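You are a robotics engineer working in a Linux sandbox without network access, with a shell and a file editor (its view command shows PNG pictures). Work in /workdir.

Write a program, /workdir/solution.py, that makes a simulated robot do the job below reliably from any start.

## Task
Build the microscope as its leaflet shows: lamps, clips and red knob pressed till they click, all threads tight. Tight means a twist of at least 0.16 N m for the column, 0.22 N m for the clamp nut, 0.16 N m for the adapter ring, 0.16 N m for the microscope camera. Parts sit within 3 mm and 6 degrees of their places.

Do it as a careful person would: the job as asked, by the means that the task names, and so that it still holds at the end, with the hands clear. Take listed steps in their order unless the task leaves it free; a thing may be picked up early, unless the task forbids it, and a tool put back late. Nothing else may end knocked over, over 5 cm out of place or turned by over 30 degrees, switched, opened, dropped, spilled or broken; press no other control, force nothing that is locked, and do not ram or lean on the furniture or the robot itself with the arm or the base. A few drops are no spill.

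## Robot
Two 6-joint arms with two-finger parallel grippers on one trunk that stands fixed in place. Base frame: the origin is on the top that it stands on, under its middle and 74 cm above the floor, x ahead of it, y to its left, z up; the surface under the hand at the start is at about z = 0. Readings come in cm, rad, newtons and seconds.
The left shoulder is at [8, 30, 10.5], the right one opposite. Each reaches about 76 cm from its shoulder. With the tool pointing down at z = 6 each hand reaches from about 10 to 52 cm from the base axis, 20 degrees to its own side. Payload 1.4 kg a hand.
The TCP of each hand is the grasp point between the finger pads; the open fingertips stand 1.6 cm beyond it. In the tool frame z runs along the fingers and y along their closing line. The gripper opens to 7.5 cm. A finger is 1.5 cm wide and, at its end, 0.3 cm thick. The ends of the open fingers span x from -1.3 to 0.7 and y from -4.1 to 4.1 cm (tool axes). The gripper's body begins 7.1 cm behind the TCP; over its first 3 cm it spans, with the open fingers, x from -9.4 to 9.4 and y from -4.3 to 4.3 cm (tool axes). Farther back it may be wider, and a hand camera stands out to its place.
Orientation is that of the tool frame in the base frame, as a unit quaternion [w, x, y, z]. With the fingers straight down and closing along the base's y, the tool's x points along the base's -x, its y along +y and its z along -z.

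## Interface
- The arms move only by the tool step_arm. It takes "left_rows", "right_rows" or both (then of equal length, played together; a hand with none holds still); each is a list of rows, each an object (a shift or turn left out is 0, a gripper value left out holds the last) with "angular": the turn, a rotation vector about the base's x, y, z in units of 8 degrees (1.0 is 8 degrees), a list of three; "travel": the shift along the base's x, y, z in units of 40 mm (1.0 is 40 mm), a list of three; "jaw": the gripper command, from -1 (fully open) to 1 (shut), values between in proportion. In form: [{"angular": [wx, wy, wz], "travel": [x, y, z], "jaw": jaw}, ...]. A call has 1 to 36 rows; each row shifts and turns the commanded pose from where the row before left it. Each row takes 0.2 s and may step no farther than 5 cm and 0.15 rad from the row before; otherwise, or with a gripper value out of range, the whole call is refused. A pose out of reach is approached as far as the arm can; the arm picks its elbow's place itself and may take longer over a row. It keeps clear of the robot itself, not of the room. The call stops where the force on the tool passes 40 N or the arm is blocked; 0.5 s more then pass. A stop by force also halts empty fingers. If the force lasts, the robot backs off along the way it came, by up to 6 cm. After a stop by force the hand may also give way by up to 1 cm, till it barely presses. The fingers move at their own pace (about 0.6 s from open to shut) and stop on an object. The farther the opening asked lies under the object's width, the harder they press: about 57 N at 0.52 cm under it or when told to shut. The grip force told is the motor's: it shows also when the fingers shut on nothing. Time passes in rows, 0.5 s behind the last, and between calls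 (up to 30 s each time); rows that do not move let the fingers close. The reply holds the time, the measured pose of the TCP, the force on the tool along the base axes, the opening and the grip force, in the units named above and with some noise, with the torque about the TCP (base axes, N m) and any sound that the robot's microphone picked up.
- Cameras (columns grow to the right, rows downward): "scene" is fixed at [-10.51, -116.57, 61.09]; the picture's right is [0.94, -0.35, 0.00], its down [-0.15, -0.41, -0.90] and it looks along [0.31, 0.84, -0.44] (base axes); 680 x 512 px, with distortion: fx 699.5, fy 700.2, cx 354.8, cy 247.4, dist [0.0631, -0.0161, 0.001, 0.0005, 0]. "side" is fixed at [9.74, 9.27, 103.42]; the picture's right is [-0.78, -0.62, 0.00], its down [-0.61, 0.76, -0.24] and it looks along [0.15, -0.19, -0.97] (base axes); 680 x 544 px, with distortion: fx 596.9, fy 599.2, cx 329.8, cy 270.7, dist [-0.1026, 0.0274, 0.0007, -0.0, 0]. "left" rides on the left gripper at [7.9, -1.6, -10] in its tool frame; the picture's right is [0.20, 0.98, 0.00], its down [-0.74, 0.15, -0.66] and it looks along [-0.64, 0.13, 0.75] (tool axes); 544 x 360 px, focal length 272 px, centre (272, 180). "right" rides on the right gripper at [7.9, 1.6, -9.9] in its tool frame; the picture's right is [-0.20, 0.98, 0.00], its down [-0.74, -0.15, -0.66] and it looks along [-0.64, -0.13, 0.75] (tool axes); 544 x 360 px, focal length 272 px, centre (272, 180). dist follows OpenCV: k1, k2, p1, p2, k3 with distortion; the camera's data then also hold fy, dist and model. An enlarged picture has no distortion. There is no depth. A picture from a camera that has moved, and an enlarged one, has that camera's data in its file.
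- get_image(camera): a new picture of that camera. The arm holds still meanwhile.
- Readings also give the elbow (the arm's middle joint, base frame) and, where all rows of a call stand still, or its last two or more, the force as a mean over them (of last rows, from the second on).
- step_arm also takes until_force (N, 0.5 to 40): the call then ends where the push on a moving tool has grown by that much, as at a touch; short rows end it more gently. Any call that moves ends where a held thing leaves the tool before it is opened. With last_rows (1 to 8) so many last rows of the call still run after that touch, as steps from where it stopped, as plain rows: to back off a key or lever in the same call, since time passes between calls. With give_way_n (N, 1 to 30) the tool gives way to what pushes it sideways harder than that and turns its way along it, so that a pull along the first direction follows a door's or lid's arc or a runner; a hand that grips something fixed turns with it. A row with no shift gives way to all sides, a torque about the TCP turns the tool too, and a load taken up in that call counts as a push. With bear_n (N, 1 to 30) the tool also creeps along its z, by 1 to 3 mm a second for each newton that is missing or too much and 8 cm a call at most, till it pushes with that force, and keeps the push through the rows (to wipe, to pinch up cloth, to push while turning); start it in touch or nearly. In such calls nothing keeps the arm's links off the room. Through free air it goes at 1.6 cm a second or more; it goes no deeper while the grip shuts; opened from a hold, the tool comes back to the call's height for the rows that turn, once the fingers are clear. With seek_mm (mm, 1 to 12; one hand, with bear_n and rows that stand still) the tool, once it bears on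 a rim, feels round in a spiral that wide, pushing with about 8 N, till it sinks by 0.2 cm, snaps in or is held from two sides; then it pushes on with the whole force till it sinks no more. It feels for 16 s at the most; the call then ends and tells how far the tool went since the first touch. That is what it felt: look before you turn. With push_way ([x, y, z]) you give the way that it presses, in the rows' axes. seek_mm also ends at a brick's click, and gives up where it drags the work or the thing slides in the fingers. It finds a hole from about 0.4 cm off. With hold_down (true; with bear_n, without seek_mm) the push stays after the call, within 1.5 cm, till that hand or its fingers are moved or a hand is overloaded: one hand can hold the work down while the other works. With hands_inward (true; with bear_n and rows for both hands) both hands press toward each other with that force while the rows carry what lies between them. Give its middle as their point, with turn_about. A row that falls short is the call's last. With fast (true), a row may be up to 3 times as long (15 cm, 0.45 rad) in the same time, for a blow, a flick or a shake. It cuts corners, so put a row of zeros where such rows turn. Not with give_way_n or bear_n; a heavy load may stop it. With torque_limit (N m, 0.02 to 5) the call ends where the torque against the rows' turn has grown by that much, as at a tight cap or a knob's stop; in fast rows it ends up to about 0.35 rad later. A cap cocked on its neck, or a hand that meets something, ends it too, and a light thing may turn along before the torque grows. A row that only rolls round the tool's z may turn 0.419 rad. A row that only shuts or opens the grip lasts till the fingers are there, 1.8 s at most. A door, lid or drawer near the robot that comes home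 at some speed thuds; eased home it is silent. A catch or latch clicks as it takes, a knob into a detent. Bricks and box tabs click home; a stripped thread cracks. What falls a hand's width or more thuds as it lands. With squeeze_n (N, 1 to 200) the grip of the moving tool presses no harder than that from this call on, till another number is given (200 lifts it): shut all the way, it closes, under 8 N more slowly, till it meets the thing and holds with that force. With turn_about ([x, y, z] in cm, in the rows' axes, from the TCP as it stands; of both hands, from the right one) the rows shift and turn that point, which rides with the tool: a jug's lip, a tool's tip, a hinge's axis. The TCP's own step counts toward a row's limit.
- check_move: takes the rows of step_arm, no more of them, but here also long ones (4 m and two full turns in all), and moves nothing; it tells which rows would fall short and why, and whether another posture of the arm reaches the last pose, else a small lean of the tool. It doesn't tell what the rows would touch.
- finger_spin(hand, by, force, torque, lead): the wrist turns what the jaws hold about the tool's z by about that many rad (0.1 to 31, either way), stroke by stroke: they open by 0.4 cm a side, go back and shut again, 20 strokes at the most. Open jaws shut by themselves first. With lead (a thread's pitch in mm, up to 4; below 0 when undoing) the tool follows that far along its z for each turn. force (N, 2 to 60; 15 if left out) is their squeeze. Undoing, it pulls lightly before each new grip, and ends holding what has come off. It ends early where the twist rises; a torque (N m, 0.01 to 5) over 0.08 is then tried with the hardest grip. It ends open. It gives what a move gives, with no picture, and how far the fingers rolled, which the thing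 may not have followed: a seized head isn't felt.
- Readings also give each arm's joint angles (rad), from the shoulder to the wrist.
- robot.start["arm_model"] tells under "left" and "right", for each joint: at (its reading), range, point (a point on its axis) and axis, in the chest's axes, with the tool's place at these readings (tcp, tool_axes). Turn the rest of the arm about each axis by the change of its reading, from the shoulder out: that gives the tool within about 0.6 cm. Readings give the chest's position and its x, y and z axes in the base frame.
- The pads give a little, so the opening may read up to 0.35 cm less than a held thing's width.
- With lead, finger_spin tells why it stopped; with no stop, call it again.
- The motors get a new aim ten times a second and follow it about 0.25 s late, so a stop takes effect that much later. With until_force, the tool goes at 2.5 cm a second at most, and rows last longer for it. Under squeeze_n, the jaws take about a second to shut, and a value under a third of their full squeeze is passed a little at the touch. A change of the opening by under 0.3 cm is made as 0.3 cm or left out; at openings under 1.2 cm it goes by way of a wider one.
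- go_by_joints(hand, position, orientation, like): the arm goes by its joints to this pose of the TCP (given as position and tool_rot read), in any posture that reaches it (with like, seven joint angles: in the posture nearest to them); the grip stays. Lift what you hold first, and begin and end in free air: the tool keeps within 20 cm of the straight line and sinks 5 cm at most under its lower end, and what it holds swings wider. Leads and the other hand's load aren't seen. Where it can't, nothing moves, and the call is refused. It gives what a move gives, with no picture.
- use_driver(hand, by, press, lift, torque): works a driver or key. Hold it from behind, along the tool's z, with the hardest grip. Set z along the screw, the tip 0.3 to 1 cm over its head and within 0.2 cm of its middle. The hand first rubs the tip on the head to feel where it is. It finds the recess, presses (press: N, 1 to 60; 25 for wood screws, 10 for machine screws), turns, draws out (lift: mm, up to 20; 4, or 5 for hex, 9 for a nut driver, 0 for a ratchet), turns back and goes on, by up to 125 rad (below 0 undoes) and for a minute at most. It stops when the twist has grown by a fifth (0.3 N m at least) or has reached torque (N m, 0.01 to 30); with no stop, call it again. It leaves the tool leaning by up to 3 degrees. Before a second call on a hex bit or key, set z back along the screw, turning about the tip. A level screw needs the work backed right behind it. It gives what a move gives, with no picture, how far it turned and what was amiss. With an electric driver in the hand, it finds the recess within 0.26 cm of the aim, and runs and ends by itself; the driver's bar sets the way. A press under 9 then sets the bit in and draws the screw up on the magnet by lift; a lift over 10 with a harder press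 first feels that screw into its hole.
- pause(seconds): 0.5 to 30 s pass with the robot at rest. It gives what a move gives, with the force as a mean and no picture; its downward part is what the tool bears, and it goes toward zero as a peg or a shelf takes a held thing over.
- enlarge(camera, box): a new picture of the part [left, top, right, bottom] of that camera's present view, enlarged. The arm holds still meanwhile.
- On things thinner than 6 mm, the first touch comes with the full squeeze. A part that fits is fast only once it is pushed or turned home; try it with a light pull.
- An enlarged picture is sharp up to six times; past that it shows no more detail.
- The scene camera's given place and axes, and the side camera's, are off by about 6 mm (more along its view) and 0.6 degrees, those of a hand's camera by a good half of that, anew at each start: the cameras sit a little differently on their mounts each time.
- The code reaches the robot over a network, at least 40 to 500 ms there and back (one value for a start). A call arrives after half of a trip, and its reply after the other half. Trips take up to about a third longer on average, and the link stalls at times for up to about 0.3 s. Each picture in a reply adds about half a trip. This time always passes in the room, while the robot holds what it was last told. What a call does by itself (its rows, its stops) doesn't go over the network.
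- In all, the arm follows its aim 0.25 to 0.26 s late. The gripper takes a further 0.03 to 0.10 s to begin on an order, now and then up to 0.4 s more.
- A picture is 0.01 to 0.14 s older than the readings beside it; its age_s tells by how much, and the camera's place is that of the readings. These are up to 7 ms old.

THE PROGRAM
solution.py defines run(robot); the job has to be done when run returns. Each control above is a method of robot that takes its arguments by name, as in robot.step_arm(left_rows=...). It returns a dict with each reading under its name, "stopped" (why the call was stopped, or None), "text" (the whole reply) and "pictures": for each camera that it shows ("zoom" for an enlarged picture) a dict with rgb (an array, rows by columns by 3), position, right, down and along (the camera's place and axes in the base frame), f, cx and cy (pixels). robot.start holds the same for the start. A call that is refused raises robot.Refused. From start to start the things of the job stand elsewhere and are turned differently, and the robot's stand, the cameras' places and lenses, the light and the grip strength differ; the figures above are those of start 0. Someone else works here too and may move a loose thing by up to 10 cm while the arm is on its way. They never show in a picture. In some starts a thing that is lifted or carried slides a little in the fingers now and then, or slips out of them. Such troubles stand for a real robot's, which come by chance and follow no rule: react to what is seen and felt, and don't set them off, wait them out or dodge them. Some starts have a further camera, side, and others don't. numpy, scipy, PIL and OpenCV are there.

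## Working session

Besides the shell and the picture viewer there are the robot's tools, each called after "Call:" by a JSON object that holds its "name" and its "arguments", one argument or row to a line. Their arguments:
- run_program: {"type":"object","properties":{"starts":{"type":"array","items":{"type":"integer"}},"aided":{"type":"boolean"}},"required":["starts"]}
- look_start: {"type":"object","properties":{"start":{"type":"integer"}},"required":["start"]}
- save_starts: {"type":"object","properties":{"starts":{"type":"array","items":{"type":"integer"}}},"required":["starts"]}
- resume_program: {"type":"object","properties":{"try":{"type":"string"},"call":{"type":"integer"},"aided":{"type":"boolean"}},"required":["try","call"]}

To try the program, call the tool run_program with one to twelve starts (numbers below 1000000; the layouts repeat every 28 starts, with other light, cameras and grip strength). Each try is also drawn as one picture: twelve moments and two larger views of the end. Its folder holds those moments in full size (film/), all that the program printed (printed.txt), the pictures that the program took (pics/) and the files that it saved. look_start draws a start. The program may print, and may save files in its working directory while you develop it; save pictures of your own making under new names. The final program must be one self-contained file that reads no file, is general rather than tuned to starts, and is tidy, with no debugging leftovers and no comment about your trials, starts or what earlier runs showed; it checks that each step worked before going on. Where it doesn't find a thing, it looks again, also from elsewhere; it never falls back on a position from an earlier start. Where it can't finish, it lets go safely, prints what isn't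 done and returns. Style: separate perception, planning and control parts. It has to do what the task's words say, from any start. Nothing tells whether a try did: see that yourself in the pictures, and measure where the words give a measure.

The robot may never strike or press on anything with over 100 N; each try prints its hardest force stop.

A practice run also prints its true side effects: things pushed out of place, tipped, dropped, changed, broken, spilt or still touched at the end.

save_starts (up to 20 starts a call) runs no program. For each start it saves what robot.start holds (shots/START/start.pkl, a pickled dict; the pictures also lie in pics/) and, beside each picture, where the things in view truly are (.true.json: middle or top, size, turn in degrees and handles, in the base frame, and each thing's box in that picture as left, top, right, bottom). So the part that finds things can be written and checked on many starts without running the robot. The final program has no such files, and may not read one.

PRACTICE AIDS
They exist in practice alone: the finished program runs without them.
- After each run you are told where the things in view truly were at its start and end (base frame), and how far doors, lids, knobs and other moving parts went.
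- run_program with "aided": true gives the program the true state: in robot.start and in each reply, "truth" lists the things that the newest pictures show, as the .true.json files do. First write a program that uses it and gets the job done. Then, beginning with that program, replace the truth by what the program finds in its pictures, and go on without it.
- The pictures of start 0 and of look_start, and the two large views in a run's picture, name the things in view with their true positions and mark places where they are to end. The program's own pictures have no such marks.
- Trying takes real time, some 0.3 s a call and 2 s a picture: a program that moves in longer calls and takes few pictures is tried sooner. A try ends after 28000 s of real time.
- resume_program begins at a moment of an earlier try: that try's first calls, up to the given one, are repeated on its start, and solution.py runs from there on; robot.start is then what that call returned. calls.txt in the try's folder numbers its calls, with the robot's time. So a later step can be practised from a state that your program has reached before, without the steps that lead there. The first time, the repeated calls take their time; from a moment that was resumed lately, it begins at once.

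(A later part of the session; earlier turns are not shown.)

```bash
cd /workdir && cat src/i_control.py && cat src/k_job.py
```

```text
from h_grasp import *

# =====================================================================================
# Control: the arms' moves.  Poses are true ones and are turned into readings here.
# =====================================================================================

STIFFNESS = np.array([80.0, 80.0, 80.0, 10.0, 10.0, 10.0])
MOST_TRIM = np.array([0.9, 0.9, 1.3, 0.05, 0.05, 0.05])


def offset(a, b):
    """Shift and turn from pose b to pose a, along the base's axes."""
    return np.r_[a[:3, 3] - b[:3, 3], rotvec(a[:3, :3] @ b[:3, :3].T)]


def row(a, b):
    return {"travel": ((b[:3, 3] - a[:3, 3]) / 4).tolist(),
            "angular": (rotvec(b[:3, :3] @ a[:3, :3].T) / (8 * DEG)).tolist()}


def in_steps(poses, step, turn):
    """The poses, filled in so that each lies within a step and a turn of the one before."""
    fine = poses[:1]
    for a, b in zip(poses, poses[1:]):
        distance, angle = gap(a, b)
        count = int(max(distance / step, angle / min(turn, 0.145))) + 1
        fine += [blend(a, b, (i + 1) / count) for i in range(count)]
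    return fine


class Arm:
    """The joints are springs: aim is the pose that they pull toward, trim makes up for their friction."""

    def __init__(self, robot, belief, hand):
        self.robot, self.belief, self.hand, self.error = robot, belief, hand, belief.errors[hand]
        self.reply, self.clicks = None, 0
        self.read(robot.start)
        self.aim, self.trim, self.weight = self.reading, np.zeros(6), 0.0

    def read(self, reply):
        self.reply = reply
        self.clicks += bool(re.search(r"heard:.*(snap|click)", reply["text"]))
        for hand in SIDE:
            if hand + "_joint angles" in reply:
                self.belief.read_joints(hand, np.delete(reply[hand + "_joint angles"], 2))
                self.belief.opening[hand] = float(np.clip(reply[hand + "_finger_gap"], 0, OPEN))

    @property
    def joints(self):
        return self.error.true_joints()

    @property
    def tool(self):
        return self.belief.place(self.hand)

    @property
    def reading(self):
        return chain(self.hand, self.error.q)[0]

    @property
    def force(self):
        return np.array(self.reply.get(self.hand + "_mean force", self.reply[self.hand + "_ft_force"]))

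    def twist(self, about):
        """The torque (N m) that resists a clockwise turn about an upright axis through a point."""
        return self.reply[self.hand + "_ft_torque"][2] + np.cross(self.tool[:3, 3] - about, self.reply[self.hand + "_ft_force"])[2] / 100

    def aim_for(self, q, push=0.0):
        """The aim that brings the arm to a posture and has it push straight down there (N)."""
        q = self.error.read_joints(q) + (push - self.weight) * weight_torques(self.hand, q) / STIFFNESS
        aim = chain(self.hand, q)[0]
        trimmed = joints_for(self.hand, pose(aim[:3, 3] + self.trim[:3], rot(self.trim[3:]) @ aim[:3, :3]))
        return chain(self.hand, np.clip(q if trimmed is None else trimmed, JOINT_LOW + 0.005, JOINT_HIGH - 0.005))[0]

    def send(self, goals, step=4.8, turn=0.145, rest=0, opening=None, **options):
        """Set the fingers and lead the aim through some poses; tells why the arm was stopped, or None.

        If the fingers open while the arm is strained, the robot may end the call and aim where the hand is."""
        aims = in_steps([self.aim, *goals], step, turn)
        aims = aims[:opening is not None] + aims + aims[-1:] * rest
        for first in range(0, len(aims) - 1, 36):
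            some = aims[first:first + 37]
            rows = [row(a, b) for a, b in zip(some, some[1:])]
            if opening is not None and first == 0:
                rows[0] = {"jaw": float(1 - 2 * opening / OPEN)}
            try:
                self.read(self.robot.step_arm(**{self.hand + "_rows": rows}, **options))
            except self.robot.Refused as refusal:
                return f"the move was refused ({refusal})"
            self.aim = some[-1]
            if self.reply["stopped"]:
                self.aim, self.trim = self.reading, np.zeros(6)
                return self.reply["stopped"]
            short = re.search(r"out of reach.*?row (\d+): (.*?); short by ([\d.]+) cm and ([\d.]+) rad", self.reply["text"])
            if short and "from this posture" in short[2]:
                self.aim = self.reading
                return short[2] if opening is None else self.send(goals, step, turn, rest, **options)
            if short:
                last, asked = some[int(short[1]) - 1:int(short[1]) + 1]
                distance, angle = gap(last, asked)
                self.aim = blend(asked, last, min(1, (float(short[3]) + 20 * float(short[4])) / (distance + 20 * angle + 1e-6)))
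                if "at its end" in short[2]:
                    self.leave_limits()
                return short[2]
        return None

    def leave_limits(self):
        """An aim beyond a joint's end holds the arm fast, unless a single row turns the hand all the way back."""
        here, inside = self.reading, chain(self.hand, np.clip(self.error.q, JOINT_LOW + 0.1, JOINT_HIGH - 0.1))[0]
        self.aim = in_steps([here, pose(here[:3, 3], inside[:3, :3])], 1, 0.145)[1]
        with suppress(self.robot.Refused):
            self.read(self.robot.step_arm(**{self.hand + "_rows": [row(here, self.aim)]}))

    def follow(self, path, room, body):
        """Go along a path of postures, slowly where there is little room."""
        aims, pace, self.trim = [], 0.8, np.zeros(6)
        for a, b in zip(path, path[1:]):
            length, s = room.sweep(a, b, body), 0.0
            turn = sum(gap(*[chain(self.hand, a + t * (b - a))[0] for t in ts])[1] for ts in ((0, 0.5), (0.5, 1)))
            while s < 1:
                clear = room.clearance(a + s * (b - a), body, 4.0)
                pace = np.clip(min(pace + 1.0, 0.7 + 0.9 * clear, 1.0 + 0.6 * (1 - s) * length), 0.8, 4.0)
                s = min(1.0, s + min(pace / length, 0.12 / (turn + 1e-6)))
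                aims.append(self.aim_for(a + s * (b - a)))
        return self.send(aims)

    def go(self, goal, room, rounds=3):
        """Go to a posture by a free path.  Where an empty hand comes to rest tells where the robot truly aims."""
        body = room.body()
        stopped = self.follow(room.path(self.joints, goal, body, rounds), room, body)
        if stopped:
            raise (NoWay if "other arm" in stopped else Trouble)(f"the {self.hand} arm was stopped on its way: {stopped}")
        if not self.belief.held(self.hand):
            self.aim = blend(self.aim, self.reading, 0.5)

    def posture(self, tool):
        q = joints_for(self.hand, tool)
        if q is None:
            raise Trouble(f"out of the {self.hand} arm's reach")
        return q

    def line(self, *tools, step=1.0, push=0.0, **options):
        """Go straight through some tool poses."""
        stopped = self.send([self.aim_for(self.posture(tool), push) for tool in tools], step, 0.08 * step, **options)
        if stopped:
            raise Trouble(f"the {self.hand} hand was stopped: {stopped}")

    def correct(self, tool, gain=0.9):
        """Aim beyond a pose by as much as friction has kept the arm from it."""
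        self.trim = np.zeros(6)
        trim = offset(self.aim, self.aim_for(self.joints)) - (1 - gain) * offset(tool, self.tool)
        self.trim = np.clip(trim, -MOST_TRIM, MOST_TRIM)
        self.line(tool, step=0.7)

    def relax(self):
        """Stop pushing and bearing, and stay."""
        self.weight, self.trim = 0.0, np.zeros(6)
        self.send([self.aim_for(self.joints)], step=1.2)

    def wiggle(self, tool, radius, push):
        """Feel round in a widening spiral."""
        radii = np.arange(0.2, radius, 0.8 * radius ** 0.5 / 36)
        spiral = [r * np.array([np.cos(i), np.sin(i), 0]) for i, r in enumerate(radii)]
        self.line(*[shifted(tool, by) for by in spiral], tool, push=push, step=1.5, rest=1)

    def settle(self, tool, within=0.1, tries=3, skew=0.8 * DEG):
        self.line(tool, step=0.7)
        for _ in range(tries):
            distance, angle = gap(self.tool, tool)
            if distance > within or angle > skew:
                self.correct(tool)

    def approach(self, tool):
        """Settle at a pose, or at least near it."""
        with suppress(Trouble):
            self.settle(tool, 0.12)
        if gap(self.tool, tool)[0] > 0.7:
            raise Trouble(f"the {self.hand} hand doesn't get to its hold")

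    def bear(self, q, start, end):
        """Raise or lower the downward push that the arm makes in a posture."""
        pushes = np.linspace(start, end, 2 + int(abs(end - start) / 2.5))[1:]
        return self.send([self.aim_for(q, push) for push in pushes], rest=3)

    def rock(self, tool, about, angle, push):
        """Keep up a push while the hand leans round a point in a narrow cone."""
        cone = [turned(tool, angle * np.array([np.cos(a), np.sin(a), 0]), about) for a in np.arange(9) * np.pi / 4]
        postures = [joints_for(self.hand, leaning) for leaning in (*cone, tool)]
        return self.send([self.aim_for(q, push) for q in postures if q is not None], 0.5, 0.03, rest=2)

    def open(self, opening):
        if abs(opening - self.belief.opening[self.hand]) > 0.15:
            self.send([], opening=opening)

    def shut(self, force=200):
        self.send([], opening=0, squeeze_n=force)
        return self.belief.opening[self.hand]
from j_crew import *

# =====================================================================================
# The job, part 1: taking a part and bringing it home.
# =====================================================================================


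class HemmedIn(NoWay):
    """A part that no hand gets at."""

    def __init__(self, name):
        super().__init__(f"no way to take the {name}")
        self.name = name


class Load:
    """A part in a hand.  yaw is how it is to stand on its seat, and slide the height at which it is let go."""

    def __init__(self, belief, name, taking):
        self.belief, self.name, self.part = belief, name, PARTS[name]
        self.planned, self.hand, self.grip = taking, taking.hand, taking.grip
        self.yaw = self.slide = 0.0
        self.clicks_before, self.is_on_column = np.inf, False

    @property
    def hold(self):
        return inv(self.belief.place(self.name)) @ self.belief.place(self.hand)

    def taking(self):
        """The hold as it has turned out."""
        taking = copy(self.planned)
        taking.hold = self.hold
        return taking

    def seat(self, z=0.0):
        return seat_of(self.belief, self.name, z, self.yaw)

    def tool(self, z=0.0):
        return self.seat(z) @ self.hold

    def miss(self):
        return untwist(inv(self.seat()) @ self.belief.place(self.name))

    def pin(self, is_clamped):
        """An arm that is held by its far end may turn in the fingers, but its sleeve stays on the column."""
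        if self.is_on_column:
            self.belief.loosen(self.name, spread(0.02, 0.5, self.grip.middle))
            self.belief.fuse(self.name, self.part.host, self.part.seat @ upright(0, 0, 0, self.yaw + self.miss()[5]),
                             np.diag([400.0, 400, 100, 0, 0, 0] if is_clamped else [100.0, 100, 0, 0, 0, 0]))

    def swung(self, z):
        """The tool pose that gives the part a height and its yaw, and leaves the rest to what guides it."""
        miss, tool = self.miss(), self.belief.place(self.hand)
        return shifted(turned(tool, -EZ * miss[5], self.belief.place(self.name)[:3, 3]), EZ * (z - miss[2]))


class Handler(Crew):
    def __init__(self, robot, belief=None):
        super().__init__(robot, belief)
        self.load, self.steadied, self.clicked, self.homed, self.clamped = None, None, set(), set(), False
        self.holds_used, self.attempt = {name: [] for name in PARTS}, 0

    def planner(self, name):
        return Planner(self.belief, name, self.holds_used[name], self.attempt)

    # ---------------------------------------------------------------- taking

    def hover(self, name, choices):
        """Bring an open hand near a part for the best hold that can be come at; tells the hold and the way back."""
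        for _, taking in choices:
            hand, tool = taking.hand, self.belief.place(name) @ taking.hold
            above = way_out(self.room(hand, other_arm=not self.may_move(OTHER[hand]), daring=True), tool, taking.body)
            if above is not None:
                self.holds_used[name].append((hand, tool))
                self.arms[hand].open(taking.grip.opening)
                self.go(hand, self.arms[hand].posture(above), [tool])
                log("TAKE", name, hand, taking.lean / DEG, taking.heading / DEG, taking.grip.tip, taking.grip.at)
                return taking, above[:3, 3] - tool[:3, 3]
        raise HemmedIn(name)

    def close_on(self, name, choices, squeeze=200):
        """Shut a hand on a part where it is."""
        belief = self.belief
        taking, back = self.hover(name, choices)
        arm, root = self.arms[taking.hand], belief.root(name)
        if root not in SIDE:
            belief.loosen(root, in_plane(belief.place(root), 0.2, 1.0))
        if belief.parent[name] in (None, "tray"):
            belief.loosen(name, in_plane(belief.place(name), 0.15, 4 * shows_yaw(name)))
        self.eyes.measure_all(self.eyes.picture(arm.hand))
        seen = self.inspect(arm.hand, name, points_of(name, belief.place(name)))
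        self.heed()
        if not seen and not self.confirm(name, OTHER[arm.hand]):
            raise Missing(name)
        arm.line(shifted(belief.place(name) @ taking.hold, 0.5 * back))
        self.inspect(arm.hand, name, points_of(name, belief.place(name)))
        arm.approach(belief.place(name) @ taking.hold)
        log("at grasp", untwist(inv(belief.place(name) @ taking.hold) @ arm.tool) * SHOW)
        self.shut_on(name, taking, squeeze)
        return taking

    def shut_on(self, name, taking, squeeze):
        arm = self.arms[taking.hand]
        width = arm.shut(squeeze)
        log("width", width, taking.grip.width)
        if abs(width + 0.1 - taking.grip.width) > 0.37:
            arm.open(taking.grip.opening)
            raise Trouble(f"the {name} is not between the fingers as it should be")

    def grasp(self, name, choices):
        belief, taking = self.belief, self.close_on(name, choices)
        fingers, grip = taking.hand + " fingers", taking.grip
        local = inv(belief.place(fingers)) @ belief.place(name)
        middle = apply(local, grip.middle)
        doubt = spread(0.12, (2.5, 2.5, 5 * shows_yaw(name)), grip.middle)
        belief.put(name, shifted(local, -EY * middle[1]), doubt, fingers)
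        self.load = Load(belief, name, taking)
        return self.load

    def pick_up(self, name, choices):
        load = self.grasp(name, choices)
        arm = self.arms[load.hand]
        arm.weight = load.part.weight
        arm.line(shifted(arm.tool, EZ * (load.part.lift + 2.0)), step=0.6)
        seen = self.inspect(arm.hand, name, points_of(name, self.belief.place(name)))
        log("in hand", seen, untwist(load.planned.hold @ self.belief.local[name]) * SHOW, "force", arm.force)

    def open_up(self, load, local, doubt, parent):
        """Let go of a part, which then is expected at some place on a parent, and draw the hand away."""
        arm, was = self.arms[load.hand], (shape_of(load.name), self.belief.place(load.name))
        arm.relax()
        arm.open(load.grip.ajar)
        self.belief.put(load.name, local, doubt, parent)
        self.load, self.swept = None, []
        self.withdraw(load.hand, [was])

    # ---------------------------------------------------------------- changing the hold

    def put_aside(self, load, place):
        arm, name = self.arms[load.hand], load.name
        self.go(load.hand, arm.posture(shifted(place @ load.hold, 3 * EZ)), [place @ load.hold])
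        self.glance(load, points_of(name, place))
        arm.settle(shifted(place @ load.hold, 0.6 * EZ), 0.2)
        arm.line(shifted(place @ load.hold, -0.3 * EZ), step=0.3, rest=1)
        there = self.belief.place(name)
        log("aside", untwist(inv(place) @ there) * SHOW)
        there = resting(place, there)
        self.open_up(load, there, in_plane(there, 0.4, 4, *(() if is_standing(there) else (0.1, 5))), None)
        if not self.confirm(name, load.hand):
            raise Missing(name)

    def hand_over(self, load, place, taker):
        giver = self.arms[load.hand]
        self.go(load.hand, giver.posture(place @ load.hold))
        self.glance(load, points_of(load.name, place))
        self.grasp(load.name, [(0, taker)])
        self.arms[taker.hand].weight, giver.weight = load.part.weight, 0.0
        giver.open(load.grip.opening)
        self.withdraw(load.hand)
        self.park(load.hand)

    def fetch(self, name):
        """Get a part into a hold in which it can be put home; tells how to put it."""
        for _ in range(5):
            planner, load = self.planner(name), self.load
            if load is None:
                self.pick_up(name, planner.first_holds(self.free_spots(name)))
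                continue
            ways = puttings(planner.without[load.hand], name, load.grip, load.hold)
            if ways:
                return ways[0]
            spots = self.free_spots(name)
            for _, way in (planner.detours([(0.0, load.taking())], spots) or planner.detours([(0.0, load.planned)], spots)
                           or planner.resting_places([(0.0, load.planned)], spots))[:1]:
                log("DETOUR", way.place[:3, 3], yaw_of(way.place) / DEG, way.taker and way.taker.lean / DEG)
                if way.taker:
                    self.hand_over(load, way.place, way.taker)
                else:
                    self.put_aside(load, way.place)
        raise NoWay(f"no hold in which the {name} can be put home")

    # ---------------------------------------------------------------- bringing home

    def glance(self, load, points):
        """Measure afresh how a part sits in the hand after it was carried; tells whether it was made out."""
        belief = self.belief
        belief.loosen(load.name, spread(0.1, 2.0, load.grip.middle))
        belief.loosen("base", in_plane(belief.place("base"), 0.1, 0.4))
        self.eyes.measure_all(self.eyes.picture(load.hand))
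        return self.inspect(load.hand, load.name, points)

    def remeasure(self, load, points, tried=None):
        """Measure a held part and some points of the work with both cameras."""
        name, other = load.name, OTHER[load.hand]
        points = np.vstack([points, points_of(name, self.belief.place(name))])
        self.eyes.seen, self.eyes.missed = set(), set()
        seen = self.glance(load, points)
        log("remeasured", load.hand, int(seen), load.miss() * SHOW)
        self.watch(other, name, points, tried)
        if not self.inspect(other, name, points) and not seen:
            raise Missing(name)
        log("remeasured", other, load.miss() * SHOW)
        if "base" in self.eyes.missed - self.eyes.seen and not self.confirm("base", other):
            raise Missing("base")

    def check(self, load):
        """Measure a held part against what it goes onto."""
        points = np.vstack([points_of(load.name, self.belief.place(load.name)), load.seat(load.miss()[2] - 1.5)[:3, 3]])
        if not any([self.inspect(hand, load.name, points) for hand in SIDE]):
            self.remeasure(load, points)

    def bring(self, load, putting):
        arm, part = self.arms[load.hand], load.part
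        load.yaw, load.slide = putting.yaw, putting.slide
        stops = [load.tool(z) for z in np.linspace(part.depth + 1.2, load.slide, 4)]
        self.go(load.hand, arm.posture(stops[0]), stops[1:])
        self.keep_free(load.hand, stops + [shifted(stops[-1], -5 * EZ)] * (part.joint == "click"))
        self.remeasure(load, points_of(load.name, load.seat(part.depth - part.lead)))

    def align(self, load, height):
        arm = self.arms[load.hand]
        arm.line(load.tool(height), step=0.7)
        for _ in range(3):
            self.check(load)
            for _ in range(3):
                if np.hypot(*load.miss()[:2]) > 0.08 or np.linalg.norm(load.miss()[3:]) > 0.8 * DEG:
                    arm.correct(load.tool(height))
            log("aligned", load.miss() * SHOW)
            if np.hypot(*load.miss()[:2]) < 0.12:
                break

    def sink(self, load, height, enough, step, shake=0.4):
        """Lower a held part to a height; if it stops short of enough, on a rim or by the joints' friction, nudge and shake it."""
        arm = self.arms[load.hand]
        arm.line(load.tool(height), step=step)
        log("lowered", height, load.miss() * SHOW, arm.force)
        if load.miss()[2] > enough:
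            arm.line(load.tool(height), push=7.5 * shake, rest=2)
            log("nudged", load.miss() * SHOW, arm.force)
        if load.miss()[2] > enough:
            arm.wiggle(load.tool(load.miss()[2] - 0.75 * shake), shake, 3)
            log("wiggled", load.miss() * SHOW, arm.force)
        return load.miss()[2] <= enough

    def enter(self, load, end):
        """Start a held part into its fit, which it is to follow down to some height."""
        arm, part = self.arms[load.hand], load.part
        gate = part.depth - part.lead
        if part.lead:
            arm.settle(load.tool(part.depth + 0.45), 0.2)
        tried = []
        for shake in (0.4, 0.75, 1.1):
            self.align(load, gate + 0.45)
            if self.sink(load, max(end, gate - 0.9), max(end + 0.2, gate - 0.5, 0.3), 0.25, shake):
                return
            arm.line(load.tool(gate + 0.8), step=0.5)
            self.remeasure(load, points_of(load.name, load.seat(gate)), tried)
        raise Trouble(f"the {load.name} doesn't go in")

    def poise(self, load):
        """Hold a part that is let go above its fit true, with the fingertips just clear of the rim."""
        tips = apply(load.hold, hand_body(load.hand, round(load.grip.width, 1)).points)[:, 2].min()
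        self.align(load, load.part.depth - min(tips, 0) + 0.2)

    def slide_down(self, load, end):
        start = load.miss()[2]
        for height in np.linspace(start, end, 2 + int(abs(start - end) / 2))[1:]:
            if not self.sink(load, height, height + 0.35, 0.5):
                break

    def square_up(self, load):
        """Turn a part that is guided by its fit to its yaw."""
        arm, height = self.arms[load.hand], min(load.miss()[2], load.slide)
        for _ in range(4):
            load.pin(self.clamped)
            self.check(load)
            askew = abs(load.miss()[5])
            log("squaring", load.miss() * SHOW)
            if askew < 0.5 * load.part.play:
                break
            arm.relax()
            arm.settle(load.swung(height), 0.15, 4, 0.3 * load.part.play)
            self.allow_creep(askew / DEG * (load.name in ARMS))

    def has_clicked(self, load):
        if self.arms[load.hand].clicks > load.clicks_before:
            self.clicked.add(load.name)
        return load.name in self.clicked

    def press(self, load):
        """Push harder and harder until the part clicks.  One that is a little askew jams, so the firmest pushes rock it."""
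        arm, tool = self.arms[load.hand], load.swung(load.miss()[2])
        q, start, last = arm.posture(tool), load.miss(), 0
        for push in (10, 15, 20, 24, 28, 31, 34, 37):
            stopped, last = arm.bear(q, last, push), push
            if push >= load.part.snap and not stopped and not self.has_clicked(load):
                stopped = arm.rock(tool, load.seat()[:3, 3], 3.5 * DEG, push)
            log("push", push, arm.force, load.miss() * SHOW, self.has_clicked(load), stopped)
            if stopped or self.has_clicked(load) or np.hypot(*(load.miss() - start)[:2]) > 1.0:
                break
        arm.send([arm.aim_for(q)], step=1.0, rest=2)
        self.has_clicked(load)

    def set_home(self, load):
        """Take a part that is in its fit the rest of the way, and let it go."""
        part = load.part
        if part.is_poised:
            self.poise(load)
        elif part.joint == "loose" and load.miss()[2] > load.slide + 0.15:
            self.slide_down(load, load.slide)
        if not part.any_yaw:
            self.square_up(load)
        if part.joint == "click" and not self.has_clicked(load) and not is_makeshift(part, load.grip):
            self.press(load)
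        miss = load.miss()
        self.open_up(load, *self.landing(load))
        log("let go", miss * SHOW)
        self.examine(load.name, miss[2])

    def landing(self, load):
        """Where a part in its fit comes to rest once it is free, with what doubt, and on what."""
        part = load.part
        rest = self.rest_of(load.name) @ upright(0, 0, part.rest * (part.joint == "thread"), load.yaw + load.miss()[5])
        return rest, spread((0.1, 0.1, 0.25), (1.5, 1.5, 3 * shows_yaw(load.name))), part.host

    def deliver(self, load, putting):
        self.bring(load, putting)
        load.clicks_before = self.arms[load.hand].clicks
        if not load.part.is_poised:
            self.enter(load, load.slide if load.part.joint == "loose" else load.part.rest - 0.1)
        self.set_home(load)

    # ---------------------------------------------------------------- holding the work

    def holds_in_place(self, name):
        """Holds on a seated part by a free hand, well away from the other one if that can't make room."""
        place = self.belief.place(name)
        for cost, taking in self.planner(name).in_place()[:80]:
            hand, other = taking.hand, OTHER[taking.hand]
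            if self.may_move(hand) and (self.may_move(other) or arms_apart(
                    self.belief, {hand: joints_for(hand, place @ taking.hold), other: None}) > 3):
                yield cost, taking

    def take_in_place(self, name, choices, yaw=0.0):
        """Take hold of a part on its host, on which it is to have some yaw."""
        load = self.grasp(name, choices)
        load.yaw = load.miss()[5] if load.part.any_yaw else yaw
        load.clicks_before, load.is_on_column = self.arms[load.hand].clicks, name in ARMS
        load.pin(self.clamped)
        self.keep_free(load.hand, [self.arms[load.hand].tool, load.tool()])
        self.remeasure(load, points_of(name, load.seat()))
        load.pin(self.clamped)
        return load

    def steady(self, choices):
        """Take hold of the screen bracket, and keep it level and true."""
        load = self.take_in_place("screen bracket", choices)
        self.load, self.steadied, self.swept = None, load, []
        if not self.clamped:
            self.arms[load.hand].settle(load.tool(), 0.1)
        self.square_up(load)
        self.belief.put("washer", PARTS["washer"].seat, spread(0.06, 1), "base")

    def let_be(self):
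        load, self.steadied = self.steadied, None
        if load is not None:
            self.set_down_in_place(load)

    def set_down_in_place(self, load):
        local = load.part.seat @ upright(0, 0, 0, load.yaw + load.miss()[5])
        self.open_up(load, local, spread((0.1, 0.1, 0.15), (2, 2.5, 1.5 * shows_yaw(load.name))), load.part.host)

    # ---------------------------------------------------------------- looking at the work

    def rest_of(self, name):
        return PARTS[name].seat if self.clamped else PARTS[name].seat @ PARTS[name].sag

    def miss_of(self, name):
        """How far a part on its host is from its seat."""
        local = inv(self.rest_of(name)) @ self.belief.local[name]
        return untwist(local @ upright(0, 0, 0, -yaw_of(local) * PARTS[name].any_yaw))

    def allow_creep(self, degrees):
        for name in ARMS:
            if self.belief.parent[name] == "base":
                self.belief.loosen(name, spread(0, np.array([0.25, 0.25, 1]) * degrees))

    def yaw_on_base(self, name):
        """The yaw of a part that looks the same after half a turn."""
        return wrap(yaw_of(inv(self.belief.place("base")) @ self.belief.place(name)), np.pi)

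    def examine(self, name, let_go_at=0.0):
        """Measure a part on its host; it may have stuck anywhere up to the height at which it was let go."""
        belief, tried = self.belief, []
        local, doubt, host = belief.local[name], belief.doubt(name, belief.parent[name]), belief.parent[name]
        guesses = [local @ upright(0, 0, z) for z in (0, *np.arange(let_go_at, 0.9, -1.2))]
        points = np.vstack([points_of(name, belief.place(host) @ guess) for guess in guesses[:2]])
        for attempt in range(4):
            hands = [hand for hand in SIDE if self.sees(hand, name, points) > 0.3]
            if attempt or not hands:
                hands = sorted(SIDE, key=lambda hand: -SIDE[hand] * points[0, 1])[attempt % 2:][:1]
                self.watch(hands[0], name, points, tried, 0.55)
            views = [self.survey_site(hand, name, points) for hand in hands]
            for guess in guesses:
                belief.put(name, guess, doubt, host)
                if any([self.eyes.measure(view, name, 0.62).sound for view in views]) and self.miss_of(name)[2] > -0.35:
                    log("END", name, self.miss_of(name) * SHOW)
                    return
        raise Missing(name)
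```

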